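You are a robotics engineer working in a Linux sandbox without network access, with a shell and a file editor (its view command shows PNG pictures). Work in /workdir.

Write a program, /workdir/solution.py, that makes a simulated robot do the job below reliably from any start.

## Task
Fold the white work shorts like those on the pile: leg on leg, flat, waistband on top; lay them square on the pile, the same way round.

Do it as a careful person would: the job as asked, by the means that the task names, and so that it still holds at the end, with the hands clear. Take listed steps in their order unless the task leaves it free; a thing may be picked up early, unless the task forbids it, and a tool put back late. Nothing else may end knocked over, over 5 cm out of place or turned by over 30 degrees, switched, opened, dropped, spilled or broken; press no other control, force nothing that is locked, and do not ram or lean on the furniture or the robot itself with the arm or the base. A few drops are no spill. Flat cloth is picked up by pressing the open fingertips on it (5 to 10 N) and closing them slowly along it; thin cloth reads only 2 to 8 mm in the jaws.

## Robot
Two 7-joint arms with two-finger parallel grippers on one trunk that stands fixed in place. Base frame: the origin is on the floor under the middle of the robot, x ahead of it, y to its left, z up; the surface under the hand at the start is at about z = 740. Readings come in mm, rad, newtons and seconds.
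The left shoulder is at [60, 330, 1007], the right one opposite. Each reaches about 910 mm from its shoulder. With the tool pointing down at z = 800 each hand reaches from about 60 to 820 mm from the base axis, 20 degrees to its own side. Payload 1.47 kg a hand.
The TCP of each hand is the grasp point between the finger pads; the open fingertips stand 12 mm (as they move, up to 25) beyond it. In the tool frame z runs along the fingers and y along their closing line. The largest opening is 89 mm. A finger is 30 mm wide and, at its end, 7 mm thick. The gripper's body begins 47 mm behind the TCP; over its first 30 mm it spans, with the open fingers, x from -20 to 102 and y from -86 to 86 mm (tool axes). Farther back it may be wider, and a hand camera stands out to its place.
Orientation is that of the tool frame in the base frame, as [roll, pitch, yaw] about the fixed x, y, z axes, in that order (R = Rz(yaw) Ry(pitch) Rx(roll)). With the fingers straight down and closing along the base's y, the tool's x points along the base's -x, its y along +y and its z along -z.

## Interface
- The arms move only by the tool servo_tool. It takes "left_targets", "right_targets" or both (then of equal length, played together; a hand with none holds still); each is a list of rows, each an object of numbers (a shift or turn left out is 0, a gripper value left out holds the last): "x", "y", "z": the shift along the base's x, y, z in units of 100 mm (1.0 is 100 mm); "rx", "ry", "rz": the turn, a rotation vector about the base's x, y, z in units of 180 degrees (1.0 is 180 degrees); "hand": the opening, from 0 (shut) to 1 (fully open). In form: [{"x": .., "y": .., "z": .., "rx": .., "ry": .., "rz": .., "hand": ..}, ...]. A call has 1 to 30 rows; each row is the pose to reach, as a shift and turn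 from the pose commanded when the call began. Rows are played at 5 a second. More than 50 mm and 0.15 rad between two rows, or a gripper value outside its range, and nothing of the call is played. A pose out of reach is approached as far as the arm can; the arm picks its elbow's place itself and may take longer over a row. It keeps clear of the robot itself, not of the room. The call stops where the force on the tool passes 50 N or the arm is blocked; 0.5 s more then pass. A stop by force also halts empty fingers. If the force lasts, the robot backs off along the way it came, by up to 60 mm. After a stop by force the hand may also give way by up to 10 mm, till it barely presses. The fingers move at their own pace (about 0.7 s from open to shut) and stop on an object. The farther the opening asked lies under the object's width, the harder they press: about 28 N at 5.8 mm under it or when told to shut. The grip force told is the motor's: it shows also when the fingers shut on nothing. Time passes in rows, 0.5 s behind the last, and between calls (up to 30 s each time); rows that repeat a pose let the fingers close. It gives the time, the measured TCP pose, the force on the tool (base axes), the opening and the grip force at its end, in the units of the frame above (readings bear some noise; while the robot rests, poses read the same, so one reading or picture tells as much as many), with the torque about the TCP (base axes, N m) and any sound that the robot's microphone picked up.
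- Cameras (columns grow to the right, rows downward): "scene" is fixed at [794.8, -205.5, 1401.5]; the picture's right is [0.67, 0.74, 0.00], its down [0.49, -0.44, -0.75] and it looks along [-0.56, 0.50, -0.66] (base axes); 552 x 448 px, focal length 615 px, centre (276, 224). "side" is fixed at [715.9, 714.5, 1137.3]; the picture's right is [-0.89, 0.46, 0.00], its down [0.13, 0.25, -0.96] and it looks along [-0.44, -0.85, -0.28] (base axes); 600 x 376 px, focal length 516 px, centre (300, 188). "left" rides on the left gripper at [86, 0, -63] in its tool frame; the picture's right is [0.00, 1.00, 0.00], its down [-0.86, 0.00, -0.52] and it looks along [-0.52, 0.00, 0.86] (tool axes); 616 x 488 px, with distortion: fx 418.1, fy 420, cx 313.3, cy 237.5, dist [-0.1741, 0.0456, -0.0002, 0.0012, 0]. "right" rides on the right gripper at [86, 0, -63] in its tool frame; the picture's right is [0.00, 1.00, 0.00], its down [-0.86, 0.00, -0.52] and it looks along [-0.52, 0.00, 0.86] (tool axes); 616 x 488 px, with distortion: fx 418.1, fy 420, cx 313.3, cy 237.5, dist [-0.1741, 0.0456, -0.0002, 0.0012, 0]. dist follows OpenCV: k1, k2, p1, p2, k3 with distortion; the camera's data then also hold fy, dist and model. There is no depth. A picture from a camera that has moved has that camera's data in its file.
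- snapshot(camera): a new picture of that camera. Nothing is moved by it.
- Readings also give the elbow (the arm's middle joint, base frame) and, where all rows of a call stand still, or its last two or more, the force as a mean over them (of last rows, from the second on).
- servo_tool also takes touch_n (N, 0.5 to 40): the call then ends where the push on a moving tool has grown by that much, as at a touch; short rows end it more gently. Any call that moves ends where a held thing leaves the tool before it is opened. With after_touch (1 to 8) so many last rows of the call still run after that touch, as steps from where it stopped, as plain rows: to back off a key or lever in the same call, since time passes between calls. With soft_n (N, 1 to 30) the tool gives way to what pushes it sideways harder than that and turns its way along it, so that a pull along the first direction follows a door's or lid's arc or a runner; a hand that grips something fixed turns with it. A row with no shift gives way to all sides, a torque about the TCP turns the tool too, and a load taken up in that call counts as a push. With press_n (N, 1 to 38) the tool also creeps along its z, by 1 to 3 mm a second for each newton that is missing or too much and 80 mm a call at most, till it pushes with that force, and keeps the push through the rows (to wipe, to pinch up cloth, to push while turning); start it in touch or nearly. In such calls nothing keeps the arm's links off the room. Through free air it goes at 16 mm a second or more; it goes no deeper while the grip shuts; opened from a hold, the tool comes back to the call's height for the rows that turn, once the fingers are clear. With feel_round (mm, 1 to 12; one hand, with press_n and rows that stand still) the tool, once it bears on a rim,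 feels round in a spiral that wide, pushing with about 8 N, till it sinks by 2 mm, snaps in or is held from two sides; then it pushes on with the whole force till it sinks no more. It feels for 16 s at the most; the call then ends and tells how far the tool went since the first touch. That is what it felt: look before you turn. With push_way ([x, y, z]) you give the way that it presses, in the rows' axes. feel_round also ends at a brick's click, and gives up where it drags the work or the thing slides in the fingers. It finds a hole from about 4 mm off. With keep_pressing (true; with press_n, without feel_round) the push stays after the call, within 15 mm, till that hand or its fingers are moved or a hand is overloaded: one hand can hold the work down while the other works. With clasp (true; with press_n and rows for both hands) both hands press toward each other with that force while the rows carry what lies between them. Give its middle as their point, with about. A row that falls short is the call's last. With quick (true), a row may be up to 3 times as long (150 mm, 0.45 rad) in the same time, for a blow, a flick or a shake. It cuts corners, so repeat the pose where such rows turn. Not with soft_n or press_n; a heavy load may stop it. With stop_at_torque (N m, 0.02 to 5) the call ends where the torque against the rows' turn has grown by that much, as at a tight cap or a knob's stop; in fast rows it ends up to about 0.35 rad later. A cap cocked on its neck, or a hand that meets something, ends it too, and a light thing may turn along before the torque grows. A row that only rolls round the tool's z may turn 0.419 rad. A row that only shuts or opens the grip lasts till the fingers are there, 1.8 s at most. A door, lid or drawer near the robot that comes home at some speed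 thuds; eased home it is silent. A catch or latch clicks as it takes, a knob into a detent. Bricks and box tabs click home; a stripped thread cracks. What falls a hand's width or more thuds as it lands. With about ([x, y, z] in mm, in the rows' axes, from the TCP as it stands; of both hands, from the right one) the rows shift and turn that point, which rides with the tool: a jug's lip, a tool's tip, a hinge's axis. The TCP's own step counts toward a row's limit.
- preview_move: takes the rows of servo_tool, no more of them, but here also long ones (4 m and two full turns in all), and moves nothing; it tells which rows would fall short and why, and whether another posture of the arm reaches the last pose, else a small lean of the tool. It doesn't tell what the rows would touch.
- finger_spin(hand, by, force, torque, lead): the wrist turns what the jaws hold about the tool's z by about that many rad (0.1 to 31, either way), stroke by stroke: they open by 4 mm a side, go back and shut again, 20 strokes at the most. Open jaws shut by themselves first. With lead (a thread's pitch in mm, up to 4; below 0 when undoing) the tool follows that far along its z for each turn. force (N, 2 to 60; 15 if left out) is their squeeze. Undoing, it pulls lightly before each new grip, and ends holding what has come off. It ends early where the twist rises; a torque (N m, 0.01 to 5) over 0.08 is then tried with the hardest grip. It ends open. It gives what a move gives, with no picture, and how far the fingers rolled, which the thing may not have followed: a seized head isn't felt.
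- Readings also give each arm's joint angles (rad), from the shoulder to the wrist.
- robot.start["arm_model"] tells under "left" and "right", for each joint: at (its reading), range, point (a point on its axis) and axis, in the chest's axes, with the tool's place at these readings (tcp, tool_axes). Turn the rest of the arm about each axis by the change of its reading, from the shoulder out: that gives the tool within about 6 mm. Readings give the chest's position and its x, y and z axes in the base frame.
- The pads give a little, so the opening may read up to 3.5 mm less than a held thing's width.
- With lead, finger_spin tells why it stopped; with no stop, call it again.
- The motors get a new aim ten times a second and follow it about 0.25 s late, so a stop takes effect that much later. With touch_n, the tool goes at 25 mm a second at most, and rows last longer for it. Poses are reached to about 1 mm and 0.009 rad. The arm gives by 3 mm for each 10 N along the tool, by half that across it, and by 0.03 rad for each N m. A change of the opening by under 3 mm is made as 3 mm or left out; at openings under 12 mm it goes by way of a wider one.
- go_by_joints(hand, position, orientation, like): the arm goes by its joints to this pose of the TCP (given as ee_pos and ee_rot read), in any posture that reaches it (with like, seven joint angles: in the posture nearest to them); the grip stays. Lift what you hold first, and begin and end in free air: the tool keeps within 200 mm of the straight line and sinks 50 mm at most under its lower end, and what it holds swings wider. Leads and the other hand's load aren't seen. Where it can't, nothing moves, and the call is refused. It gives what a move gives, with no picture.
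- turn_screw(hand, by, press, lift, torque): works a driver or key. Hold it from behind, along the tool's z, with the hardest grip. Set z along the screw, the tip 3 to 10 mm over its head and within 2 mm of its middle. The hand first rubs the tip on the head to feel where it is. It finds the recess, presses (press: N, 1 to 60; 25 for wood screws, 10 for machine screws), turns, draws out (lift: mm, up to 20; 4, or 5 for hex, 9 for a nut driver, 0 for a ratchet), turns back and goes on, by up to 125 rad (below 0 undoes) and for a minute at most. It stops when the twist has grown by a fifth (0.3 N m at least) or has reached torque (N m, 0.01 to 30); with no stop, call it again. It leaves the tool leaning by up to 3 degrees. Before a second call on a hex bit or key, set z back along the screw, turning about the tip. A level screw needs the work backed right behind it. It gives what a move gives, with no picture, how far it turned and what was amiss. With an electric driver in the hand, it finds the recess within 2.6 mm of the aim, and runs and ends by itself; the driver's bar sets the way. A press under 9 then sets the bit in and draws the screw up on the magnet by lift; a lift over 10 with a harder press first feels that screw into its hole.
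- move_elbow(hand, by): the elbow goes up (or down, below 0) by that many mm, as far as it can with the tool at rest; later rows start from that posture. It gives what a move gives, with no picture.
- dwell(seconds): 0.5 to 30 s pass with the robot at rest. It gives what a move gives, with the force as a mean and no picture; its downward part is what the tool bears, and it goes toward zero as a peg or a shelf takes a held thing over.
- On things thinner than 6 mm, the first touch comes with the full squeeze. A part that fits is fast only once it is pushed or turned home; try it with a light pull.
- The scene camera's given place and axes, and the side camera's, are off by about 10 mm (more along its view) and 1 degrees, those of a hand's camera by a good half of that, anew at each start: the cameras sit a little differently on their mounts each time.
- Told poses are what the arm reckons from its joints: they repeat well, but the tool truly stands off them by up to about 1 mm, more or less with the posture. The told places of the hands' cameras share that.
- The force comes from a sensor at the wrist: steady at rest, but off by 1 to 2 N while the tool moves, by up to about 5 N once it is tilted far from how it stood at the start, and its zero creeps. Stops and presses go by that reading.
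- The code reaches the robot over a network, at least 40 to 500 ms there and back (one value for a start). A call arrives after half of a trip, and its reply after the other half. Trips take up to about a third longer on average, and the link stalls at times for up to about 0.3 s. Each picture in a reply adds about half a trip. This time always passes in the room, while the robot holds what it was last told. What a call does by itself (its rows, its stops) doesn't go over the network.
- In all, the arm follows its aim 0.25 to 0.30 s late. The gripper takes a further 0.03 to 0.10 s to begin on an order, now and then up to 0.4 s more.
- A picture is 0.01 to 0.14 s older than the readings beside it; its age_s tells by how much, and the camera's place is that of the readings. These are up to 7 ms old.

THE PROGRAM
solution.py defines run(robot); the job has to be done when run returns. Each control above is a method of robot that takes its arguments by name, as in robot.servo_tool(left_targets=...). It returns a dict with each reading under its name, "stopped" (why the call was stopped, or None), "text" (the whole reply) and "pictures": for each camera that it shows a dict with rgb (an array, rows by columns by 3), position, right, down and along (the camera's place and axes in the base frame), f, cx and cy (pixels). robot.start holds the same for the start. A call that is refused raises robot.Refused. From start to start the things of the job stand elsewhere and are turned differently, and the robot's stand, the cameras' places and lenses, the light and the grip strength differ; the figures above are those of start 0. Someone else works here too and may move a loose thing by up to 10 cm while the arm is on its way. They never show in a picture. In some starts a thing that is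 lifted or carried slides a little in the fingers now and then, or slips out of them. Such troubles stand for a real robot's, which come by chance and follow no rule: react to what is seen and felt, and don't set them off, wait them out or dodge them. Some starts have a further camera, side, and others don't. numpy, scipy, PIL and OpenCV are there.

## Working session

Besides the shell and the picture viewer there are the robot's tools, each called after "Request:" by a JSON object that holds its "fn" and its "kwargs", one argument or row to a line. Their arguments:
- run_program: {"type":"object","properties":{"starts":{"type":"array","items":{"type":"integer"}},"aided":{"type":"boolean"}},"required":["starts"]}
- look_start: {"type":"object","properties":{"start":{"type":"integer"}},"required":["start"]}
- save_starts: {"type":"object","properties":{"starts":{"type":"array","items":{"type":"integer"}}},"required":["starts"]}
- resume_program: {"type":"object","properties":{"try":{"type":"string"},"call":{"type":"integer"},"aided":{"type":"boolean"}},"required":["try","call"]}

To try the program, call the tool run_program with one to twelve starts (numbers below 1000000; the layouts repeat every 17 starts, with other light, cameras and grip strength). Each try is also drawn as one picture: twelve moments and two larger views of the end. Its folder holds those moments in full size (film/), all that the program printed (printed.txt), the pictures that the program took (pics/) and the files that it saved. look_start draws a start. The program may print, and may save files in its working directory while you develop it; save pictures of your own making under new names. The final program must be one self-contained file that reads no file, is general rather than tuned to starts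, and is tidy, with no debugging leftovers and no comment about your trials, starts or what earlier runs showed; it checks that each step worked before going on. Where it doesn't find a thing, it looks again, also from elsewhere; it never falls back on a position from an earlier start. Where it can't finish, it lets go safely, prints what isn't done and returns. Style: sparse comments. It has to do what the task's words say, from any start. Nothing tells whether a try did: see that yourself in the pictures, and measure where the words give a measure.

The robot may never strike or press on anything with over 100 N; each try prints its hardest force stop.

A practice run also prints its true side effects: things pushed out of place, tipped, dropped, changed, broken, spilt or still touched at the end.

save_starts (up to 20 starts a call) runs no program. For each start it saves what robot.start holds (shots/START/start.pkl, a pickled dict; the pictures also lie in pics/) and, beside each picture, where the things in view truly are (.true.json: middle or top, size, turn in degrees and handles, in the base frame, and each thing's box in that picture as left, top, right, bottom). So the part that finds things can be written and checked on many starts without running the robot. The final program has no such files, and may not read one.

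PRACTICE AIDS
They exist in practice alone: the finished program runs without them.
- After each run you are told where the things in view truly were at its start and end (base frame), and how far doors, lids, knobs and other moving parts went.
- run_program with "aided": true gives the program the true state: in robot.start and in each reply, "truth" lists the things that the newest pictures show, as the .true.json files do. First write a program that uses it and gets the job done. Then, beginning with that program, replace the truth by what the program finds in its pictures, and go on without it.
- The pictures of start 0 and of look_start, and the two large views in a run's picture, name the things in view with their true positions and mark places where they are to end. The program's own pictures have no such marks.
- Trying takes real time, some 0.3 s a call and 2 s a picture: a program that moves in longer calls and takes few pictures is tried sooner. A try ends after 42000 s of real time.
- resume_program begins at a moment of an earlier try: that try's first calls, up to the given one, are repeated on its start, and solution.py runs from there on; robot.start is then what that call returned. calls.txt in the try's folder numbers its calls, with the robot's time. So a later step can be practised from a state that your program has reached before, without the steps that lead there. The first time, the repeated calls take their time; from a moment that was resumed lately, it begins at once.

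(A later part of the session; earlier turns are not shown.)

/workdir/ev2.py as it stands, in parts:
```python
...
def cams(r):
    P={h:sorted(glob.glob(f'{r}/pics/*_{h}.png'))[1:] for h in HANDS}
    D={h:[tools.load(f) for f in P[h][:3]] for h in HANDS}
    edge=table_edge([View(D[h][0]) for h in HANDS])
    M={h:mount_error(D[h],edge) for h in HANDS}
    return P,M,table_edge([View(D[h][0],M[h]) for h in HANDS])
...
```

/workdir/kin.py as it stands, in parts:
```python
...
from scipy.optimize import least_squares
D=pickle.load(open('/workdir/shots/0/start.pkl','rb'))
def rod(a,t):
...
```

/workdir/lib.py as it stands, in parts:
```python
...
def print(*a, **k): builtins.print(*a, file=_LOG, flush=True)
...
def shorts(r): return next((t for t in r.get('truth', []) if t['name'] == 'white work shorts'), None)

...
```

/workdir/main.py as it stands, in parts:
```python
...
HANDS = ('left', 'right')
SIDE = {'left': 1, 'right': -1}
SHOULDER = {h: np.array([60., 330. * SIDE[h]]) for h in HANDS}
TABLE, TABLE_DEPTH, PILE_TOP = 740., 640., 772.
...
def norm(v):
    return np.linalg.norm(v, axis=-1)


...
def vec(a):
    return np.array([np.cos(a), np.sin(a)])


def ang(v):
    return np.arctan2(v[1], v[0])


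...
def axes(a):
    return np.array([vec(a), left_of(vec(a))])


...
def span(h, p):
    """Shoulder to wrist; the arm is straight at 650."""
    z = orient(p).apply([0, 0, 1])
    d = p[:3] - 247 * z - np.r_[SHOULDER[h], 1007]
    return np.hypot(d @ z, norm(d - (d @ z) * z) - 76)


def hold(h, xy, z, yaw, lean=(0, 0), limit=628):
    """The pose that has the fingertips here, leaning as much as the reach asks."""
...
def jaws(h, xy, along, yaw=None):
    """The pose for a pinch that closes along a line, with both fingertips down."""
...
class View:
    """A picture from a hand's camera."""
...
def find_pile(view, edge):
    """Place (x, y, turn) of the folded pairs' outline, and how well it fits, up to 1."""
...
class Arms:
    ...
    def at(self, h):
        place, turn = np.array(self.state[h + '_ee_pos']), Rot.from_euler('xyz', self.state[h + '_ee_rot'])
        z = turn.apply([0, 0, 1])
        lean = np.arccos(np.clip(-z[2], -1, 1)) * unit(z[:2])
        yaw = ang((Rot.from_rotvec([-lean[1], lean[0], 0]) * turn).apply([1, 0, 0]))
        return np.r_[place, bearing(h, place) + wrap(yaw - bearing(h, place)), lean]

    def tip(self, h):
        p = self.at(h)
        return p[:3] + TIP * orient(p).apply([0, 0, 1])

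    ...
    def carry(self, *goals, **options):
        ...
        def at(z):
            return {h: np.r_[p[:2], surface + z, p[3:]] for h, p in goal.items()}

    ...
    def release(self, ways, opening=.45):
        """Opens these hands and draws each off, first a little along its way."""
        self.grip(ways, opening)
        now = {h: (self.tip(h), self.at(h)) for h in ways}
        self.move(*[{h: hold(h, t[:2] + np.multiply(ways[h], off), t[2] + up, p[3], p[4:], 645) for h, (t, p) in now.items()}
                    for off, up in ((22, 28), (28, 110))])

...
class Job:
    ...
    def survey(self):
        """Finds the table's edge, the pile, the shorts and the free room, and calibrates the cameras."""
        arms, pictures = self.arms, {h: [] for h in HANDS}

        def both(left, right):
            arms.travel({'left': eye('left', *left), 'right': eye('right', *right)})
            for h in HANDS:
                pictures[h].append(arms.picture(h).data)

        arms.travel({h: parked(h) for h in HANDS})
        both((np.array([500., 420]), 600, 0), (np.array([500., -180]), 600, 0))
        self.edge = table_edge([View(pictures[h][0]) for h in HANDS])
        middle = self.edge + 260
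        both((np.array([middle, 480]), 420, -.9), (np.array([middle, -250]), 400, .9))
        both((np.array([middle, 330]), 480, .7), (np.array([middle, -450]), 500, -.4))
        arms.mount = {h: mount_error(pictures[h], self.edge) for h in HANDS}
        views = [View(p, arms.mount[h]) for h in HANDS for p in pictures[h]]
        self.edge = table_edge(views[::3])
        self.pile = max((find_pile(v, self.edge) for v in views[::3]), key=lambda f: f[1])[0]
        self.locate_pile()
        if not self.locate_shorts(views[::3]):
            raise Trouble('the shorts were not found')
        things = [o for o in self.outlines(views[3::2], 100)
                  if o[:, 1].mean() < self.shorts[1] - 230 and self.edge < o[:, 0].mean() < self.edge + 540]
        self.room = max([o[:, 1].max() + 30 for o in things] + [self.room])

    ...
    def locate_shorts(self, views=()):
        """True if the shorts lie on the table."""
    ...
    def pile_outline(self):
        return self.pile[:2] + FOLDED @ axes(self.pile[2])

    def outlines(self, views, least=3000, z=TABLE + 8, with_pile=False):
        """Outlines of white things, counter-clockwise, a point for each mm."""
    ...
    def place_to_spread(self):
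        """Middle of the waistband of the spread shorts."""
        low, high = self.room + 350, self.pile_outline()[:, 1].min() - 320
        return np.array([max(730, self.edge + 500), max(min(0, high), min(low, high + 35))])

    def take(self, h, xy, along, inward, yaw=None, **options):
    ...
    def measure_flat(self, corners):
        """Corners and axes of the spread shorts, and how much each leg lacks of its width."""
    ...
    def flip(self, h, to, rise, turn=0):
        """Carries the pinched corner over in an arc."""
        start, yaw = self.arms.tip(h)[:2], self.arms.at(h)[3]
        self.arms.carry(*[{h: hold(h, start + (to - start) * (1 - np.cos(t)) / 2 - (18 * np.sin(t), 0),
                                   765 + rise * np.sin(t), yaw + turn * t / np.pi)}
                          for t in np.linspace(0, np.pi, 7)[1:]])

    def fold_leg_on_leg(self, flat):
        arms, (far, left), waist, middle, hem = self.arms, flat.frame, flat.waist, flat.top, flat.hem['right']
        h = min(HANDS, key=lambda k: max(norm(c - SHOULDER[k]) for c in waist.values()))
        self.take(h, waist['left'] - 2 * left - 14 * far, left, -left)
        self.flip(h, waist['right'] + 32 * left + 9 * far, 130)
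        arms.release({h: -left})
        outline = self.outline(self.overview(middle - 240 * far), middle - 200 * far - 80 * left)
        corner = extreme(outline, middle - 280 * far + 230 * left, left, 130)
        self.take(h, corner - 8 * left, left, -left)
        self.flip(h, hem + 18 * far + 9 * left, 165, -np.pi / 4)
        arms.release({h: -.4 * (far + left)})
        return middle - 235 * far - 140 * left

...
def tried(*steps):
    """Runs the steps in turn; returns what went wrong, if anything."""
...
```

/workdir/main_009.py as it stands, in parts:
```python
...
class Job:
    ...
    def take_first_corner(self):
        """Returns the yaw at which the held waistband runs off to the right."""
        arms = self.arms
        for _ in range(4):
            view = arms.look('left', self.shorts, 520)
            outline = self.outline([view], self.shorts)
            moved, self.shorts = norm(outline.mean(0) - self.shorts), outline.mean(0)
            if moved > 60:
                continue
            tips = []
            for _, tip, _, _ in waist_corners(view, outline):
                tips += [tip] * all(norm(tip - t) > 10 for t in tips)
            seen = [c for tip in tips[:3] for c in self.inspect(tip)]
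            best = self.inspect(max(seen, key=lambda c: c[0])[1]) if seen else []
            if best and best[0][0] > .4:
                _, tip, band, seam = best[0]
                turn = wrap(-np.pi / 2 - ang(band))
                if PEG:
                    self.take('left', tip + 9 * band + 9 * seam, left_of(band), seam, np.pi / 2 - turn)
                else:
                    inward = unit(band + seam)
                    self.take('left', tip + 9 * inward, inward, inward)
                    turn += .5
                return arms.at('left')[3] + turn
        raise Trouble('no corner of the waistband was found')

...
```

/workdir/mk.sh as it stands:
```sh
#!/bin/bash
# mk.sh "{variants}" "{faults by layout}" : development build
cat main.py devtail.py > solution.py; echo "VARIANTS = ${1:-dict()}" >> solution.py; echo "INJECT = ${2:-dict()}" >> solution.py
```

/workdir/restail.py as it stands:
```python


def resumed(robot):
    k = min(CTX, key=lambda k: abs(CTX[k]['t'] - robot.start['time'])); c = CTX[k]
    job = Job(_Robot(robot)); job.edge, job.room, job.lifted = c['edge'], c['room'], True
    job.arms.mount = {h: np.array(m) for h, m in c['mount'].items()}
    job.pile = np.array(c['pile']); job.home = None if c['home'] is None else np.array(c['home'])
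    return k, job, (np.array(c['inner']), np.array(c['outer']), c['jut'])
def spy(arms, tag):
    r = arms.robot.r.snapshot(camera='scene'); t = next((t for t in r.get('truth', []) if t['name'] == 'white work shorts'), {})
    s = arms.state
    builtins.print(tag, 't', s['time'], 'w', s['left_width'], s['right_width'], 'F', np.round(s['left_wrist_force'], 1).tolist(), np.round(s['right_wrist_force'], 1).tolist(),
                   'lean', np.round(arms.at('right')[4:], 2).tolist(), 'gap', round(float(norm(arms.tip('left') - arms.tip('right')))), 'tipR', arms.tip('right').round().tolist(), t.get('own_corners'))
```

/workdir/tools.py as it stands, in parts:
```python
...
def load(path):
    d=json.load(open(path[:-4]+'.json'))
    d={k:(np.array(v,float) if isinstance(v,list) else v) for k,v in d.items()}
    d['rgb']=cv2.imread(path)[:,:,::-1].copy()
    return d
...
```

```bash
cd /workdir && cat > /tmp/p217b.py <<'E'
import sys,glob; sys.path.insert(0,'/workdir'); sys.argv=sys.argv[:1]
from ld import *
from ev2 import cams
import main
r='runs/025_start217'
P,M,edge=cams(r)
V=lambda n:View(tools.load(f'{r}/pics/{n:03d}_right.png'),M['right'])
j=Job.__new__(Job); j.edge=edge; j.pile=np.array([611,336,np.radians(-5)]); j.room=-443
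print(j.place_to_spread())
for a,b in ((76,80),(126,130),(142,146),(189,192),(299,302),(349,352),(463,466)):
    j.overview=lambda m:[V(a),V(b)]
    try: f=j.measure_flat({'left':np.array([846,90.]),'right':np.array([846,-280.])})
    except Trouble as e: print(a,e); continue
    far,left=f.frame; w=f.waist
    xy=w['left']-2*left-14*far; p=jaws('right',xy,left)
    out=[round(span('right',np.r_[p[:2],TABLE+z,p[3:]])) for z in (80,60,28)]
    print(a,{k:v.round().tolist() for k,v in w.items()},'turn %.3f'%ang(far),{k:round(v) for k,v in f.lack.items()},'d',round(norm(xy-SHOULDER['right'])),p.round(2),out)
    for t in (.1,.2,.3,.4,.5):
        p=jaws('right',xy,vec(ang(left)+t)); print('    ',t,p[3:].round(2),[round(span('right',np.r_[p[:2],TABLE+z,p[3:]])) for z in (80,60,28)],end='')
    print()
E
python3 /tmp/p217b.py
for r in runs/01[0-4]_start{13,30,47}; do [ -f $r/log.txt ] && { echo $r; grep -E "^= measure_flat" $r/log.txt | tail -1 | cut -c1-120; grep -A1 "fold_leg_on_leg/take" $r/log.txt | head -12 | cut -c1-250; }; done
```

```text
[846.         -99.97271924]
76 {'left': [851.0, 83.0], 'right': [867.0, -295.0]} turn 0.043 {'left': 0, 'right': -5} d 879 [8.1848e+02 7.9710e+01 7.6800e+02 4.0000e-02 7.5000e-01 3.0000e-02] [654, 656, 660]
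     0.1 [0.14 0.74 0.11] [648, 650, 654]     0.2 [0.24 0.73 0.18] [643, 645, 650]     0.3 [0.34 0.73 0.26] [637, 639, 644]     0.4 [0.44 0.68 0.32] [639, 641, 646]     0.5 [0.54 0.64 0.39] [639, 641, 646]
126 {'left': [855.0, 88.0], 'right': [850.0, -292.0]} turn -0.014 {'left': -2, 'right': 1} d 885 [ 8.2123e+02  8.6290e+01  7.6800e+02 -1.0000e-02  7.8000e-01 -1.0000e-02] [661, 663, 667]
     0.1 [0.09 0.75 0.06] [657, 659, 663]     0.2 [0.19 0.74 0.14] [652, 654, 658]     0.3 [0.29 0.75 0.22] [644, 646, 651]     0.4 [0.39 0.72 0.29] [642, 644, 649]     0.5 [0.49 0.69 0.36] [641, 643, 648]
142 {'left': [854.0, 84.0], 'right': [850.0, -292.0]} turn -0.012 {'left': -3, 'right': -6} d 883 [ 8.2148e+02  8.2740e+01  7.6800e+02 -1.0000e-02  7.5000e-01 -1.0000e-02] [662, 664, 668]
     0.1 [0.09 0.75 0.07] [655, 657, 661]     0.2 [0.19 0.74 0.14] [649, 651, 656]     0.3 [0.29 0.75 0.22] [642, 644, 649]     0.4 [0.39 0.69 0.28] [643, 645, 650]     0.5 [0.49 0.69 0.37] [639, 641, 646]
189 {'left': [849.0, 89.0], 'right': [850.0, -290.0]} turn 0.002 {'left': 12, 'right': -2} d 881 [8.1597e+02 8.7350e+01 7.6800e+02 0.0000e+00 7.8000e-01 0.0000e+00] [656, 658, 662]
     0.1 [0.1  0.78 0.08] [649, 651, 655]     0.2 [0.2  0.76 0.16] [643, 645, 650]     0.3 [0.3  0.72 0.22] [643, 645, 650]     0.4 [0.4  0.69 0.29] [641, 643, 648]     0.5 [0.5  0.68 0.38] [637, 639, 644]
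299 {'left': [849.0, 94.0], 'right': [847.0, -288.0]} turn -0.004 {'left': 5, 'right': -6} d 882 [ 8.152e+02  9.205e+01  7.680e+02 -0.000e+00  7.800e-01 -0.000e+00] [658, 660, 664]
     0.1 [0.1  0.78 0.07] [651, 653, 657]     0.2 [0.2  0.77 0.15] [645, 647, 652]     0.3 [0.3  0.75 0.23] [641, 644, 648]     0.4 [0.4  0.69 0.29] [643, 645, 650]     0.5 [0.5  0.69 0.37] [638, 641, 646]
349 {'left': [851.0, 95.0], 'right': [854.0, -284.0]} turn 0.010 {'left': -1, 'right': -5} d 884 [8.1787e+02 9.2320e+01 7.6800e+02 1.0000e-02 7.5000e-01 1.0000e-02] [663, 665, 668]
     0.1 [0.11 0.78 0.09] [652, 654, 658]     0.2 [0.21 0.76 0.16] [647, 649, 653]     0.3 [0.31 0.74 0.24] [643, 645, 650]     0.4 [0.41 0.69 0.3 ] [645, 647, 651]     0.5 [0.51 0.65 0.37] [644, 646, 651]
463 {'left': [857.0, 97.0], 'right': [856.0, -288.0]} turn -0.004 {'left': 2, 'right': -3} d 891 [ 8.2374e+02  9.4930e+01  7.6800e+02 -0.0000e+00  7.8000e-01 -0.0000e+00] [667, 669, 673]
     0.1 [0.1  0.75 0.07] [663, 665, 669]     0.2 [0.2  0.77 0.15] [654, 656, 661]     0.3 [0.3  0.72 0.22] [654, 656, 660]     0.4 [0.4  0.69 0.29] [652, 654, 658]     0.5 [0.5  0.66 0.36] [651, 653, 658]
runs/013_start13
runs/014_start13
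= measure_flat {waist: {left: [853.49, 63.7], right: [849.3, -319.78]}, frame: [[1.0, -0.01], [0.01, 1.0]], top: [851.4,
162 fold_leg_on_leg/take go_by t 331.0 real 4206 | r [804, 62, 885] [-0.01, 0.8, 0.0] F1.2 w88.8 e[298, -172, 1092] q[0.6, 1.1, -0.2, 0.9, -0.6, 0.5, 1.0]
163 fold_leg_on_leg/take servo t 332.4 real 4209 | r [804, 62, 886] [-0.01, 0.81, 0.01] F1.3 w48.8 e[297, -173, 1094] q[0.6, 1.1, -0.2, 0.9, -0.6, 0.5, 1.0]
164 fold_leg_on_leg/take servo t 334.1 real 4214 | r [819, 62, 800] [-0.02, 0.78, -0.01] F1.6 w48.8 e[313, -175, 985] q[0.6, 1.5, -0.2, 0.4, -0.5, 0.6, 0.9]
165 fold_leg_on_leg/take servo t 336.1 real 4225 | r [818, 60, 777] [-0.01, 0.78, -0.01] F1.4 w48.8 e[312, -178, 963] q[0.6, 1.6, -0.3, 0.4, -0.3, 0.6, 0.9]
   ! right hand out of reach, approached as far as the arm can: row 6 (row 6: the arm is stretched; short by 5.0 mm and 0.0 rad)
166 fold_leg_on_leg/take servo t 341.9 real 4319 | r [818, 61, 776] [-0.01, 0.78, -0.01] F1.6 w2.3 e[312, -178, 963] q[0.6, 1.6, -0.3, 0.4, -0.2, 0.6, 0.9]
= take None
--
176 fold_leg_on_leg/take go_by t 359.9 real 4428 | r [636, 89, 892] [-0.01, 0.1, 0.05] F0.7 w88.8 e[270, -178, 1153] q[0.6, 0.9, 0.0, 1.0, -0.0, 1.2, 0.7]
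177 fold_leg_on_leg/take servo t 361.2 real 4431 | r [636, 88, 892] [-0.01, 0.1, 0.05] F0.5 w48.8 e[270, -179, 1155] q[0.6, 0.9, 0.0, 1.0, -0.0, 1.2, 0.7]
178 fold_leg_on_leg/take servo t 362.7 real 4435 | r [639, 89, 800] [-0.01, 0.03, 0.01] F0.9 w48.8 e[291, -164, 1096] q[0.6, 1.1, 0.0, 0.9, -0.0, 1.2, 0.7]
179 fold_leg_on_leg/take servo t 365.4 real 4466 | r [639, 90, 767] [-0.01, 0.03, -0.0] F1.8 w48.8 e[294, -160, 1077] q[0.6, 1.2, 0.0, 0.8, -0.0, 1.1, 0.7]
runs/011_start30
= measure_flat {waist: {left: [849.65, 56.29], right: [851.79, -319.15]}, frame: [[1.0, 0.01], [-0.01, 1.0]], top: [850.
55 fold_leg_on_leg/take servo t 98.5 real 2033 | r [802, 55, 887] [0.01, 0.74, 0.01] F1.3 w48.8 q[0.5, 1.1, 0.0, 0.9, -0.7, 0.6, 1.0]
56 fold_leg_on_leg/take servo t 100.7 real 2050 | r [818, 54, 786] [-0.0, 0.75, -0.0] F1.2 w48.8 q[0.5, 1.4, -0.0, 0.5, -0.6, 0.6, 1.0]
57 fold_leg_on_leg/take servo t 102.5 real 2074 | r [818, 54, 771] [0.01, 0.75, 0.01] F2.1 w48.8 q[0.5, 1.5, -0.0, 0.5, -0.6, 0.6, 0.9]
58 fold_leg_on_leg/take servo t 104.7 real 2120 | r [819, 54, 772] [0.01, 0.75, 0.01] F5.5 w7.4 q[0.5, 1.5, -0.0, 0.4, -0.6, 0.6, 0.9]
= take None
--
66 fold_leg_on_leg/take servo t 118.8 real 2267 | r [640, 90, 891] [0.0, 0.1, 0.03] F0.2 w48.8 q[0.4, 1.0, 0.4, 0.9, -0.4, 1.2, 0.8]
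67 fold_leg_on_leg/take servo t 120.3 real 2276 | r [641, 92, 786] [0.0, 0.06, -0.0] F0.5 w48.8 q[0.5, 1.1, 0.4, 0.9, -0.4, 1.2, 0.8]
68 fold_leg_on_leg/take servo t 122.3 real 2310 | r [642, 92, 767] [0.0, 0.06, -0.0] F1.8 w48.8 q[0.5, 1.2, 0.4, 0.9, -0.4, 1.1, 0.8]
69 fold_leg_on_leg/take servo t 124.1 real 2364 | r [642, 91, 769] [0.0, 0.06, 0.0] F6.8 w3.1 q[0.5, 1.2, 0.4, 0.9, -0.4, 1.1, 0.8]
= take None
runs/012_start47
= measure_flat {waist: {left: [850.31, 50.62], right: [857.11, -329.73]}, frame: [[1.0, 0.02], [-0.02, 1.0]], top: [853.
63 fold_leg_on_leg/take go_by t 112.9 real 1681 | r [803, 48, 886] [0.01, 0.75, 0.01] F0.6 w88.8 e[301, -183, 1103] q[0.6, 1.1, -0.1, 0.9, -0.6, 0.6, 0.9]
64 fold_leg_on_leg/take servo t 114.2 real 1684 | r [803, 48, 886] [0.02, 0.75, 0.02] F0.3 w48.7 e[301, -184, 1104] q[0.6, 1.1, -0.1, 0.9, -0.6, 0.5, 0.9]
65 fold_leg_on_leg/take servo t 115.6 real 1687 | r [817, 48, 787] [0.02, 0.75, 0.01] F0.4 w48.7 e[317, -179, 1016] q[0.6, 1.4, -0.1, 0.7, -0.5, 0.5, 0.9]
66 fold_leg_on_leg/take servo t 117.4 real 1711 | r [818, 48, 771] [0.02, 0.75, 0.01] F1.4 w48.7 e[317, -180, 996] q[0.5, 1.4, -0.1, 0.6, -0.5, 0.5, 0.9]
67 fold_leg_on_leg/take servo t 119.2 real 1753 | r [820, 49, 772] [0.02, 0.75, 0.01] F5.8 w4.1 e[317, -181, 990] q[0.5, 1.5, -0.1, 0.5, -0.5, 0.5, 0.9]
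= take None
--
77 fold_leg_on_leg/take go_by t 134.1 real 1919 | r [641, 72, 892] [0.02, 0.05, 0.03] F0.7 w88.8 e[278, -180, 1144] q[0.6, 0.9, 0.0, 0.9, -0.0, 1.3, 0.6]
78 fold_leg_on_leg/take servo t 135.4 real 1922 | r [641, 71, 892] [0.02, 0.05, 0.04] F0.4 w48.7 e[278, -181, 1143] q[0.6, 0.9, 0.0, 0.9, -0.0, 1.3, 0.6]
79 fold_leg_on_leg/take servo t 136.6 real 1925 | r [641, 72, 787] [0.01, 0.0, -0.0] F0.7 w48.7 e[294, -168, 1095] q[0.6, 1.1, 0.0, 0.9, -0.0, 1.2, 0.6]
80 fold_leg_on_leg/take servo t 138.6 real 1965 | r [641, 72, 766] [0.01, 0.0, -0.0] F2.0 w48.7 e[296, -167, 1086] q[0.6, 1.1, 0.0, 0.9, -0.0, 1.1, 0.6]
81 fold_leg_on_leg/take servo t 140.5 real 2045 | r [643, 72, 768] [0.01, 0.0, 0.0] F6.7 w2.4 e[297, -167, 1084] q[0.6, 1.1, 0.0, 0.9, -0.0, 1.1, 0.6]
```

```bash
cd /workdir && cat > /tmp/reach.py <<'E'
import sys,glob,re; sys.path.insert(0,'/workdir')
from main import *
rows={}
for d in sorted(glob.glob('runs/01[0-4]_start*')):
    try: L=open(d+'/log.txt').read().split('\n')
    except: continue
    k=int(d.split('start')[-1])
    e=[float(l.split()[-1]) for l in L if l.startswith('= table_edge')]
    m=[l for l in L if l.startswith('= measure_flat')]
    if not m: continue
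    n=[float(x) for x in re.findall(r'-?\d+\.?\d*',m[-1])[:4]]
    w={'left':np.array(n[:2]),'right':np.array(n[2:])}
    far,left=axes(ang(w['left']-w['right'])-np.pi/2)
    h=min(HANDS,key=lambda k:max(norm(c-SHOULDER[k]) for c in w.values()))
    xy=w['left']-2*left-14*far; p=jaws(h,xy,left); to=w['right']+32*left+9*far; q=hold(h,to,765,p[3])
    rows.setdefault(k%17,[]).append(f"{d[5:8]}_{k} e{e[-1]:.0f} x{w['left'][0]:.0f} y{(w['left'][1]+w['right'][1])/2:.0f} {h[0]} pinch {span(h,p):.0f}/{norm(p[4:]):.2f} to {span(h,q):.0f}/{norm(q[4:]):.2f}")
for k in sorted(rows):
    print(k); [print('    ',r) for r in rows[k]]
E
python3 /tmp/reach.py
```

```text
0
     010_17 e194 x730 y15 l pinch 592/0.00 to 625/0.57
     011_34 e196 x728 y21 l pinch 591/0.00 to 626/0.51
     013_0 e194 x736 y37 l pinch 597/0.00 to 623/0.51
     014_0 e194 x691 y-4 r pinch 632/0.48 to 593/0.00
1
     010_18 e194 x727 y-4 r pinch 634/0.66 to 622/0.03
     012_35 e194 x732 y-15 r pinch 632/0.72 to 619/0.00
2
     010_19 e244 x741 y26 l pinch 602/0.00 to 627/0.63
     012_36 e244 x748 y24 l pinch 611/0.00 to 626/0.54
     014_36 e244 x738 y21 l pinch 601/0.00 to 624/0.60
3
     010_20 e246 x735 y-177 r pinch 634/0.12 to 617/0.00
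     011_37 e246 x763 y-172 r pinch 630/0.27 to 619/0.00
     012_54 e246 x738 y-170 r pinch 632/0.15 to 622/0.00
     012_71 e244 x760 y-178 r pinch 632/0.24 to 618/0.00
     014_3 e246 x747 y-173 r pinch 630/0.21 to 619/0.00
4
     010_21 e194 x727 y-1 r pinch 635/0.69 to 625/0.00
     013_4 e192 x741 y5 l pinch 606/0.00 to 628/0.60
     014_38 e194 x731 y-5 r pinch 634/0.72 to 621/0.03
5
     010_22 e246 x722 y-96 r pinch 632/0.27 to 623/0.00
     011_39 e244 x744 y-76 r pinch 635/0.45 to 628/0.00
     013_5 e246 x746 y-74 r pinch 633/0.54 to 627/0.03
     014_5 e246 x751 y-62 r pinch 634/0.51 to 621/0.09
6
     011_23 e194 x729 y-84 r pinch 632/0.36 to 612/0.00
     013_6 e194 x718 y-64 r pinch 633/0.36 to 616/0.00
7
     011_24 e246 x748 y-44 r pinch 633/0.63 to 627/0.03
     012_41 e244 x745 y-40 r pinch 633/0.63 to 626/0.03
     013_7 e244 x753 y-35 r pinch 634/0.69 to 628/0.03
     014_7 e244 x734 y-51 r pinch 633/0.48 to 623/0.00
8
     010_25 e194 x729 y125 l pinch 579/0.00 to 627/0.27
     012_42 e194 x732 y127 l pinch 582/0.00 to 626/0.27
     013_8 e192 x706 y114 l pinch 557/0.00 to 627/0.21
     014_8 e192 x731 y143 l pinch 581/0.00 to 623/0.21
9
     010_26 e192 x727 y-4 r pinch 633/0.72 to 628/0.00
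     011_43 e194 x730 y-0 l pinch 596/0.00 to 627/0.57
     013_9 e194 x722 y13 l pinch 586/0.00 to 626/0.51
10
     010_27 e246 x747 y22 l pinch 607/0.00 to 626/0.60
     012_44 e246 x746 y17 l pinch 607/0.00 to 627/0.63
     013_10 e246 x748 y24 l pinch 609/0.00 to 623/0.60
     014_10 e246 x740 y8 r pinch 644/0.75 to 626/0.09
11
     011_45 e296 x787 y-151 r pinch 630/0.51 to 624/0.21
     012_62 e296 x785 y-150 r pinch 633/0.39 to 624/0.18
     012_79 e296 x813 y-156 r pinch 632/0.54 to 622/0.18
12
     011_29 e194 x720 y10 l pinch 584/0.00 to 624/0.51
     013_12 e194 x727 y20 l pinch 590/0.00 to 625/0.51
     014_29 e192 x725 y13 r pinch 634/0.75 to 627/0.06
13
     011_30 e344 x850 y-131 r pinch 644/0.78 to 623/0.42
     012_47 e346 x850 y-140 r pinch 644/0.75 to 628/0.42
     014_13 e346 x853 y-128 r pinch 656/0.75 to 628/0.39
14
     011_31 e244 x734 y-10 r pinch 635/0.75 to 626/0.03
     013_14 e246 x746 y2 l pinch 611/0.00 to 625/0.69
     014_31 e244 x741 y-21 r pinch 635/0.69 to 628/0.03
15
     010_32 e246 x745 y128 l pinch 596/0.00 to 621/0.36
     012_49 e246 x745 y128 l pinch 595/0.00 to 622/0.36
     014_49 e246 x745 y122 l pinch 595/0.00 to 624/0.39
16
     010_33 e298 x798 y122 l pinch 632/0.06 to 626/0.60
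     011_50 e294 x796 y133 l pinch 630/0.06 to 627/0.54
```

```bash
cd /workdir && python3 - <<'E'
s=open('main.py').read()
def rep(a,b):
    global s
    assert s.count(a)==1,(s.count(a),a)
    s=s.replace(a,b)
rep('''        """Middle of the waistband of the spread shorts."""
        low, high = self.room + 350, self.pile_outline()[:, 1].min() - 320
        return np.array([max(730, self.edge + 500), max(min(0, high), min(low, high + 35))])
''','''        """Middle of the waistband of the spread shorts; where reach is short, the hems come right up to the edge."""
        low, high = self.room + 350, self.pile_outline()[:, 1].min() - 320
        x = np.clip(800, self.edge + 484, self.edge + 500)
        return np.array([max(730, x), max(min(0, high), min(low, high + 35))])
''')
rep('''        self.take(h, waist['left'] - 2 * left - 14 * far, left, -left)
        self.flip(''','''        spot = waist['left'] - 2 * left - 14 * far
        # Jaws that close at a slant can lean along the arm, which then reaches farther.
        along = min((vec(ang(left) + a) for a in (0, .15, .3)), key=lambda a: max(638, span(h, jaws(h, spot, a))))
        self.take(h, spot, along, -left)
        self.flip(''')
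open('main.py','w').write(s)
E
cat > /tmp/c217.py <<'E'
import sys,glob; sys.path.insert(0,'/workdir'); sys.argv=sys.argv[:1]
from ld import *
from ev2 import cams
r='runs/025_start217'
P,M,edge=cams(r)
j=Job(SimpleNamespace(start={})); j.edge=edge
j.pile,fit=find_pile(View(tools.load(P['left'][3]),M['left']),edge)
views=[View(tools.load(f),M[h]) for h in HANDS for f in P[h][:3]]
print(j.locate_shorts(views[::3]),j.shorts,file=sys.stderr)
things=[o for o in j.outlines(views[3::2],100) if o[:,1].mean()<j.shorts[1]-230 and edge<o[:,0].mean()<edge+540]
print([(o.mean(0).round().tolist(),o[:,1].max().round()) for o in things],file=sys.stderr)
j.room=max(o[:,1].max()+30 for o in things); print(j.room,j.place_to_spread(),file=sys.stderr)
print('CTX =',{217:dict(t=91.5,edge=float(edge),room=float(j.room),mount={h:m.tolist() for h,m in M.items()},pile=j.pile.tolist(),home=None,inner=[0,0],outer=[0,0],jut=0)})
E
python3 /tmp/c217.py > ctx217.txt; cat ctx217.txt
cat > exp6.py <<'E'
def run(robot):
    k, job, _ = resumed(robot); arms = job.arms
    builtins.print([arms.tip(h).round().tolist() for h in HANDS], robot.start['left_width'], robot.start['right_width'])
    real = job.lay_flat, job.retake_waist
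    def rest(yaws):
        job.lay_flat, job.retake_waist = real
        x, y = job.place_to_spread(); near = max(250, x - 520)
        both = lambda x, z, half, lean=0: {h: hold(h, np.array([x, y + SIDE[h] * half]), z, yaws[h], (lean, 0), 622) for h in HANDS}
        half = (arms.tip('left') - arms.tip('right'))[1] / 2 - 3
        arms.carry(both(near + 45, 1200, half, .1), both(x - 230, 980, half), both(x - 15, 765, half))
        arms.release({h: (1, .3 * SIDE[h]) for h in HANDS})
        return {h: np.array([x, y + SIDE[h] * (half + 10)]) for h in HANDS}
    job.lay_flat, job.retake_waist = rest, lambda: {h: arms.at(h)[3] for h in HANDS}
    builtins.print('fold', tried(job.fold), tried(job.let_go, job.put_pile_back))
E
./mk.sh; cat ctx217.txt restail.py exp6.py >> solution.py; python3 -m py_compile solution.py; sed -n 44,58p runs/025_start217/calls.txt
```

```text
CTX = {217: {'t': 91.5, 'edge': 346.0, 'room': -449.71378556578605, 'mount': {'left': [4.615032351080573, -3.8270250822081007, 3.143390669043614, -2.963383741827592, -2.323908136739997, -2.0575540023773207], 'right': [4.343507540090804, 4.577212091901351, 7.675360796042346, 4.114460938900773, 2.76445679108486, -3.8142672938576045]}, 'pile': [610.9227498162688, 335.5298631051903, -0.09678840694316629], 'home': None, 'inner': [0, 0], 'outer': [0, 0], 'jut': 0}}
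44 68.7 s servo_tool
45 71.5 s go_by_joints
46 73.5 s servo_tool
47 73.5 s snapshot
48 76.8 s go_by_joints
49 78.0 s servo_tool
50 79.2 s servo_tool
51 81.7 s servo_tool
52 84.0 s servo_tool
53 88.8 s servo_tool
54 91.5 s servo_tool
55 96.5 s servo_tool
56 97.7 s servo_tool
57 99.8 s servo_tool
58 103.9 s go_by_joints
True [590.00798629 -16.28762864]
[([645.0, -574.0], np.float64(-480.0)), ([646.0, -682.0], np.float64(-671.0)), ([582.0, -577.0], np.float64(-484.0)), ([520.0, -577.0], np.float64(-481.0)), ([566.0, -794.0], np.float64(-753.0)), ([445.0, -579.0], np.float64(-481.0))]
-449.71378556578605 [ 830.         -100.80726923]
```

Request:
{"fn": "resume_program", "kwargs": {
  "try": "025_start217",
  "call": 54,
  "aided": true
}}

```text
start 217: the program ran to its end; ended at 134 s after 26 calls; force stops 0; side effects: none; picture: runs/026_start217/film.png
truly, at the start (base frame, mm): white work shorts middle [589.0, -6.0, 773.0], its own corners (two of the hem, then the upper outer ends) [[540.0, -3.0, 741.0], [562.0, -118.0, 741.0], [672.0, -117.0, 745.0], [677.0, 34.0, 743.0]], the middle of its top edge [621.0, -79.0, 741.0], 19% lying open; folded white work shorts middle [614.0, 336.0, 764.0], turned -95.0 degrees; folded white work shorts middle [606.0, 342.0, 748.0], turned -98.0 degrees
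truly, at the end (base frame, mm): white work shorts middle [593.0, -149.0, 746.0], its own corners (two of the hem, then the upper outer ends) [[370.0, 120.0, 755.0], [371.0, -379.0, 755.0], [838.0, -288.0, 762.0], [799.0, 43.0, 750.0]], the middle of its top edge [824.0, -137.0, 742.0], 81% lying open; ribbed paste roller middle [450.0, -570.0, 772.0], turned -90.0 degrees; press roller middle [520.0, -570.0, 772.0], turned -90.0 degrees; roller rest middle [545.0, -570.0, 758.0], turned -90.0 degrees; guide rod middle [580.0, -570.0, 772.0], turned -90.0 degrees
[[326.0, 87.0, 1245.0], [325.0, -288.0, 1245.0]] 2.7 9.1
fold a corner of the shorts is not where it was laid None
```

```bash
cd /workdir; cut -c1-300 runs/026_start217/log.txt | sed 's/ e\[[^|]*//g' | grep -v "^snap"
```

```text
1 fold/spread servo t 96.3 real 324 | l [806, 86, 785] [1.57, 0.39, -0.12] F1.2 w2.7| r [810, -286, 787] [-1.57, 0.24, 0.01] F0.6 w9.1
2 fold/spread servo t 98.0 real 331 | l [806, 87, 785] [1.57, 0.39, -0.12] F0.5 w39.9| r [809, -286, 786] [-1.57, 0.24, 0.01] F0.3 w39.9
3 fold/spread servo t 99.5 real 334 | l [834, 95, 896] [1.57, 0.43, -0.13] F0.5 w39.9| r [836, -295, 896] [-1.57, 0.3, 0.01] F0.3 w39.9
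4 spread/measure_flat go_by t 103.6 real 336 | l [370, 400, 1150] [-0.0, 0.5, -0.0] F0.5 w39.9
5 spread/measure_flat go_by t 105.8 real 338 | r [630, -105, 1209] [0.0, 0.39, 0.01] F0.3 w39.9
6 spread/measure_flat servo t 107.0 real 339 | l [370, 400, 1150] [0.0, 0.5, 0.0] F0.3 w88.9| r [631, -106, 1209] [0.0, 0.38, 0.01] F0.3 w88.9
8 spread/measure_flat go_by t 108.8 real 340 | r [402, -101, 1211] [0.0, 0.36, 0.0] F0.3 w88.9
9 spread/measure_flat servo t 110.0 real 341 | l [370, 400, 1150] [0.0, 0.5, 0.0] F0.7 w88.9| r [402, -101, 1210] [0.0, 0.36, -0.01] F0.3 w88.9
= measure_flat {waist: {left: [832.43, 84.7], right: [847.15, -296.47]}, frame: [[1.0, 0.04], [-0.04, 1.0]], top: [839.79, -105.88], hem: {left: [371.33, 139.59], right: [379.89, -333.83]}, lack: {left: 0.91, right: 82.36}}
11 smooth_leg/take go_by t 112.3 real 344 | r [397, -330, 892] [0.04, 0.0, 0.0] F0.4 w88.9
12 smooth_leg/take servo t 113.4 real 344 | r [396, -329, 891] [0.03, 0.0, -0.0] F0.5 w48.6
13 smooth_leg/take servo t 114.6 real 345 | r [396, -329, 801] [0.03, -0.0, 0.0] F0.6 w48.6
14 smooth_leg/take servo t 117.1 real 354 | r [398, -329, 768] [0.04, -0.0, 0.0] F2.4 w48.6
15 smooth_leg/take servo t 118.2 real 362 | r [398, -329, 770] [0.04, 0.0, -0.0] F4.9 w4.6
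= take None
16 spread/smooth_leg servo t 119.8 real 373 | r [410, -413, 782] [0.04, -0.01, 0.0] F0.7 w4.6
17 spread/smooth_leg servo t 121.0 real 379 | r [410, -413, 782] [0.04, -0.01, 0.0] F0.1 w40.3
18 spread/smooth_leg servo t 122.2 real 384 | r [410, -441, 892] [0.04, -0.0, 0.0] F0.5 w40.3
19 smooth_leg/measure_flat go_by t 125.4 real 386 | r [639, -110, 1209] [-0.0, 0.38, 0.01] F0.6 w40.3
20 smooth_leg/measure_flat servo t 126.6 real 387 | l [370, 400, 1150] [0.0, 0.5, 0.0] F0.7 w88.9| r [640, -110, 1210] [0.0, 0.38, 0.01] F0.5 w88.9
22 smooth_leg/measure_flat go_by t 129.1 real 389 | r [411, -106, 1211] [-0.0, 0.36, 0.0] F0.5 w88.9
23 smooth_leg/measure_flat servo t 130.2 real 390 | l [370, 400, 1150] [0.0, 0.5, 0.0] F0.4 w88.9| r [411, -106, 1211] [-0.0, 0.36, 0.0] F0.4 w88.9
= TROUBLE measure_flat a corner of the shorts is not where it was laid
= TROUBLE smooth_leg a corner of the shorts is not where it was laid
= TROUBLE spread a corner of the shorts is not where it was laid
= TROUBLE fold a corner of the shorts is not where it was laid
25 let_go go_by t 133.0 real 392 | r [369, -450, 1150] [-0.0, 0.5, 0.0] F0.5 w88.9
26 let_go servo t 134.2 real 393 | l [370, 400, 1150] [-0.01, 0.5, -0.0] F0.4 w88.9| r [370, -449, 1150] [0.0, 0.5, -0.01] F0.3 w88.9
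= let_go None
= put_pile_back None
```

```bash
cd /workdir && ls runs/026_start217/pics | grep png; python3 - <<'E'
import cv2,numpy as np,glob
F=sorted(glob.glob('runs/026_start217/pics/*_right.png'))[-4:]+['runs/025_start217/pics/076_right.png','runs/025_start217/pics/080_right.png']
ims=[cv2.imread(f) for f in F]
for im,k in zip(ims,F): cv2.putText(im,k[5:8]+k[-14:],(5,20),0,.7,(255,0,255),2)
cv2.imwrite('pics/s2.png',np.vstack([np.hstack(ims[0::2]),np.hstack(ims[1::2])]))
E
```

```text
077_right.png
081_right.png
094_right.png
097_right.png
```

View /workdir/pics/s2.png

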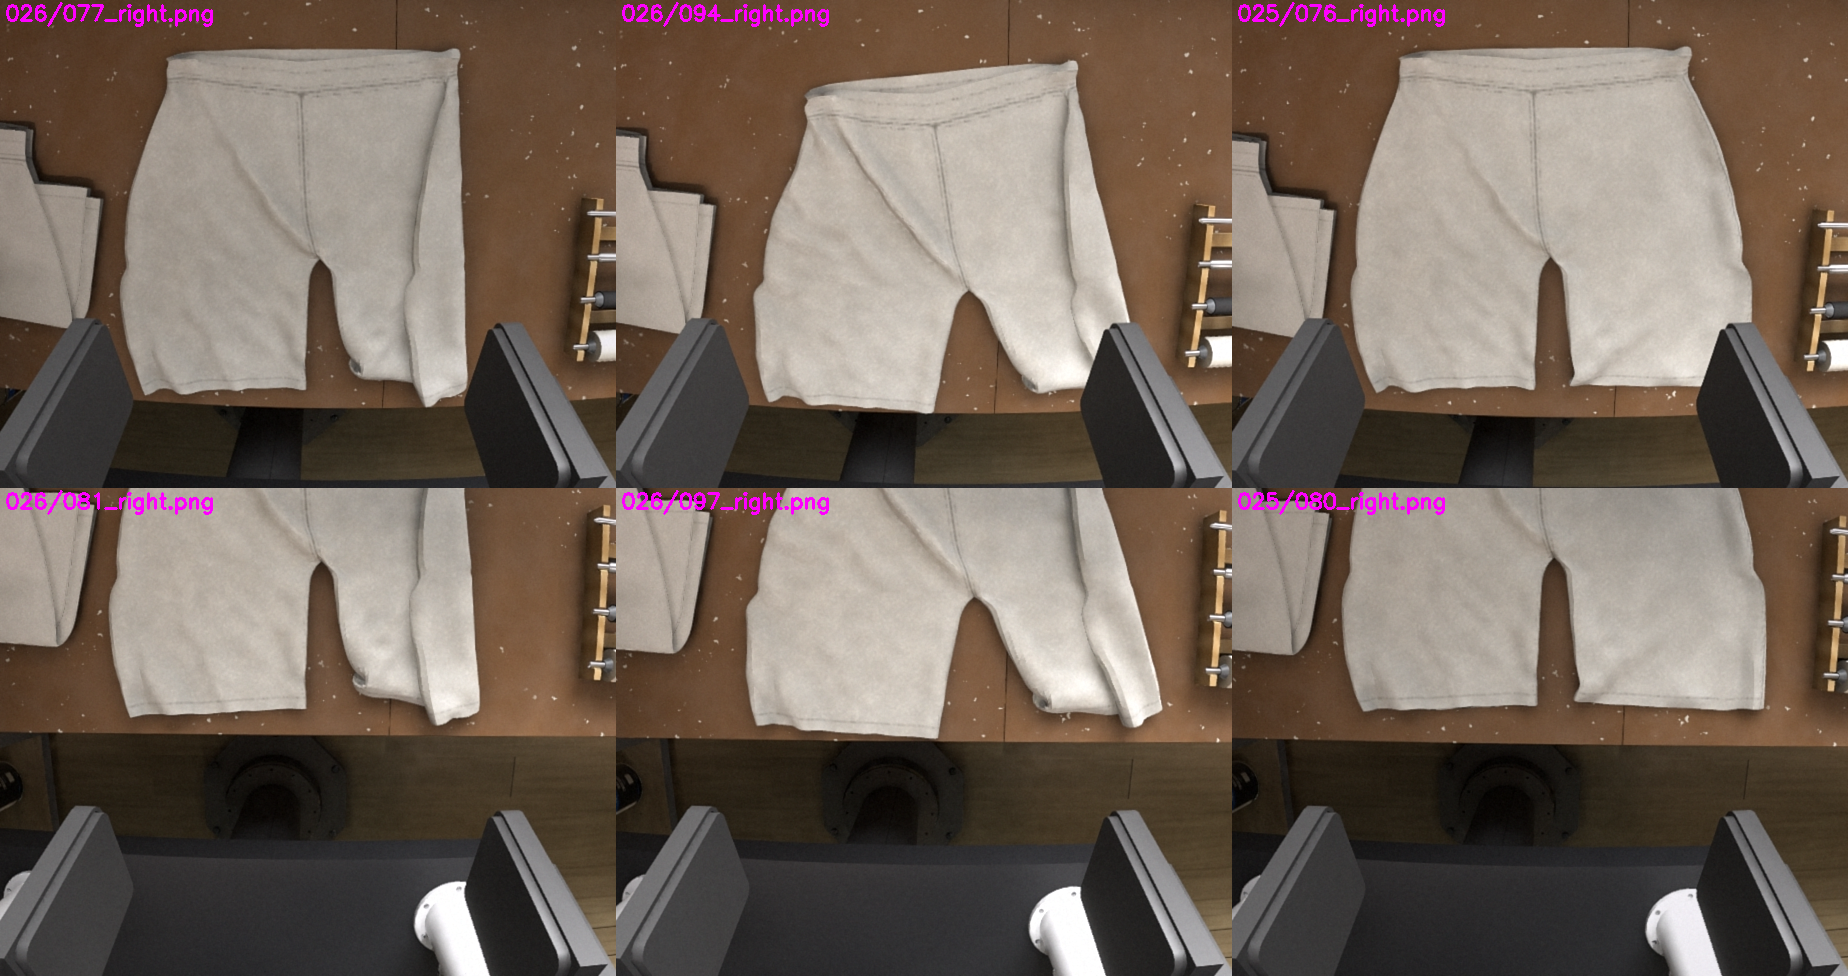

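```bash
cd /workdir && python3 - <<'E'
s=open('exp6.py').read()
s=s.replace("""    builtins.print('fold', tried(job.fold), tried(job.let_go, job.put_pile_back))
""","""    for _ in range(4):
        trouble = tried(job.fold); builtins.print('fold', trouble, tried(job.let_go, job.put_pile_back), arms.state['time'])
        if not trouble: break
""")
open('exp6.py','w').write(s)
E
./mk.sh; cat ctx217.txt restail.py exp6.py >> solution.py; python3 -m py_compile solution.py
```

```text
(no output)
```

Request:
{"fn": "resume_program", "kwargs": {
  "try": "025_start217",
  "call": 54,
  "aided": true
}}

```text
start 217: the program ran to its end; ended at 489 s after 240 calls; force stops 0; side effects: none; picture: runs/027_start217/film.png
truly, at the start (base frame, mm): white work shorts middle [589.0, -6.0, 773.0], its own corners (two of the hem, then the upper outer ends) [[540.0, -3.0, 741.0], [562.0, -118.0, 741.0], [672.0, -117.0, 745.0], [677.0, 34.0, 743.0]], the middle of its top edge [621.0, -79.0, 741.0], 19% lying open; folded white work shorts middle [614.0, 336.0, 764.0], turned -95.0 degrees; folded white work shorts middle [606.0, 342.0, 748.0], turned -98.0 degrees
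truly, at the end (base frame, mm): white work shorts middle [480.0, -144.0, 753.0], its own corners (two of the hem, then the upper outer ends) [[406.0, 212.0, 754.0], [733.0, -308.0, 746.0], [390.0, -379.0, 763.0], [565.0, -150.0, 753.0]], the middle of its top edge [428.0, -278.0, 749.0], 49% lying open; ribbed paste roller middle [450.0, -570.0, 772.0], turned -90.0 degrees; press roller middle [520.0, -570.0, 772.0], turned -90.0 degrees; roller rest middle [545.0, -570.0, 758.0], turned -90.0 degrees; guide rod middle [580.0, -570.0, 772.0], turned -90.0 degrees
[[326.0, 87.0, 1245.0], [325.0, -288.0, 1245.0]] 2.7 9.1
fold the shorts did not lie flat None 176.8
fold a corner of the shorts is not where it was laid None 306.7
fold a corner of the shorts is not where it was laid None 430.2
fold the waistband did not come free None 488.6
```

```bash
cd /workdir; cut -c1-260 runs/027_start217/log.txt | sed 's/ e\[[^|]*//g' | grep -E "^=|fold_leg|flip|lay_on_pile|!" | grep -v "= take None"
```

```text
= measure_flat {waist: {left: [833.78, 83.54], right: [846.25, -297.35]}, frame: [[1.0, 0.03], [-0.03, 1.0]], top: [840.02, -106.9], hem: {left: [371.22, 138.36], right: [378.48, -331.41]}, lack: {left: 1.99, right: 85.44}}
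= measure_flat {waist: {left: [797.39, 49.51], right: [840.2, -304.73]}, frame: [[0.99, 0.12], [-0.12, 0.99]], top: [818.79, -127.61], hem: {left: [369.8, 125.99], right: [388.93, -430.86]}, lack: {left: 71.46, right: 73.74}}
= smooth_leg {waist: {left: [797.39, 49.51], right: [840.2, -304.73]}, frame: [[0.99, 0.12], [-0.12, 0.99]], top: [818.79, -127.61], hem: {left: [369.8, 125.99], right: [388.93, -430.86]}, lack: {left: 71.46, right: 73.74}}
= measure_flat {waist: {left: [791.43, 36.29], right: [813.21, -329.36]}, frame: [[1.0, 0.06], [-0.06, 1.0]], top: [802.32, -146.53], hem: {left: [368.89, 124.73], right: [354.05, -327.93]}, lack: {left: 93.04, right: 168.58}}
= untuck {waist: {left: [791.43, 36.29], right: [813.21, -329.36]}, frame: [[1.0, 0.06], [-0.06, 1.0]], top: [802.32, -146.53], hem: {left: [368.89, 124.73], right: [354.05, -327.93]}, lack: {left: 93.04, right: 168.58}}
= measure_flat {waist: {left: [768.83, 10.48], right: [807.51, -344.07]}, frame: [[0.99, 0.11], [-0.11, 0.99]], top: [788.17, -166.79], hem: {left: [357.57, 103.72], right: [362.54, -472.71]}, lack: {left: 131.27, right: 83.44}}
= smooth_leg {waist: {left: [768.83, 10.48], right: [807.51, -344.07]}, frame: [[0.99, 0.11], [-0.11, 0.99]], top: [788.17, -166.79], hem: {left: [357.57, 103.72], right: [362.54, -472.71]}, lack: {left: 131.27, right: 83.44}}
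= TROUBLE spread the shorts did not lie flat
= TROUBLE fold the shorts did not lie flat
= let_go None
= put_pile_back None
= locate_shorts True
= retake_waist {left: 0.0, right: 0.0}
= lay_flat {left: [830.0, 80.68], right: [830.0, -282.3]}
= measure_flat {waist: {left: [837.85, 84.44], right: [830.73, -294.09]}, frame: [[1.0, -0.02], [0.02, 1.0]], top: [834.29, -104.82], hem: {left: [367.22, 170.58], right: [359.38, -330.65]}, lack: {left: -0.11, right: 75.99}}
= measure_flat {waist: {left: [815.34, 65.23], right: [830.37, -295.24]}, frame: [[1.0, 0.04], [-0.04, 1.0]], top: [822.86, -115.0], hem: {left: [370.05, 170.31], right: [373.58, -394.73]}, lack: {left: -1.44, right: 65.19}}
= smooth_leg {waist: {left: [815.34, 65.23], right: [830.37, -295.24]}, frame: [[1.0, 0.04], [-0.04, 1.0]], top: [822.86, -115.0], hem: {left: [370.05, 170.31], right: [373.58, -394.73]}, lack: {left: -1.44, right: 65.19}}
= measure_flat {waist: {left: [806.4, 52.17], right: [806.87, -312.19]}, frame: [[1.0, 0.0], [-0.0, 1.0]], top: [806.63, -130.01], hem: {left: [370.09, 168.43], right: [350.2, -339.5]}, lack: {left: -1.27, right: 105.84}}
= untuck {waist: {left: [806.4, 52.17], right: [806.87, -312.19]}, frame: [[1.0, 0.0], [-0.0, 1.0]], top: [806.63, -130.01], hem: {left: [370.09, 168.43], right: [350.2, -339.5]}, lack: {left: -1.27, right: 105.84}}
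= TROUBLE measure_flat a corner of the shorts is not where it was laid
= TROUBLE smooth_leg a corner of the shorts is not where it was laid
= TROUBLE spread a corner of the shorts is not where it was laid
= TROUBLE fold a corner of the shorts is not where it was laid
= let_go None
= put_pile_back None
= locate_shorts True
= retake_waist {left: -0.0, right: 0.01}
= lay_flat {left: [830.0, 77.22], right: [830.0, -278.83]}
= measure_flat {waist: {left: [833.86, 86.42], right: [830.38, -288.75]}, frame: [[1.0, -0.01], [0.01, 1.0]], top: [832.12, -101.16], hem: {left: [363.76, 176.39], right: [359.79, -334.86]}, lack: {left: -0.06, right: 71.03}}
= measure_flat {waist: {left: [803.77, 65.39], right: [826.02, -290.22]}, frame: [[1.0, 0.06], [-0.06, 1.0]], top: [814.89, -112.42], hem: {left: [366.8, 169.38], right: [371.97, -394.91]}, lack: {left: 12.21, right: 63.58}}
= smooth_leg {waist: {left: [803.77, 65.39], right: [826.02, -290.22]}, frame: [[1.0, 0.06], [-0.06, 1.0]], top: [814.89, -112.42], hem: {left: [366.8, 169.38], right: [371.97, -394.91]}, lack: {left: 12.21, right: 63.58}}
= measure_flat {waist: {left: [799.23, 52.81], right: [800.97, -311.89]}, frame: [[1.0, 0.0], [-0.0, 1.0]], top: [800.1, -129.54], hem: {left: [367.53, 169.1], right: [349.82, -342.41]}, lack: {left: 7.18, right: 97.87}}
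= untuck {waist: {left: [799.23, 52.81], right: [800.97, -311.89]}, frame: [[1.0, 0.0], [-0.0, 1.0]], top: [800.1, -129.54], hem: {left: [367.53, 169.1], right: [349.82, -342.41]}, lack: {left: 7.18, right: 97.87}}
= TROUBLE measure_flat a corner of the shorts is not where it was laid
= TROUBLE smooth_leg a corner of the shorts is not where it was laid
= TROUBLE spread a corner of the shorts is not where it was laid
= TROUBLE fold a corner of the shorts is not where it was laid
= let_go None
= put_pile_back None
= locate_shorts True
= take_tip None
= take_tip None
= open_out None
= TROUBLE retake_waist the waistband did not come free
= TROUBLE spread the waistband did not come free
= TROUBLE fold the waistband did not come free
= let_go None
= put_pile_back None
```

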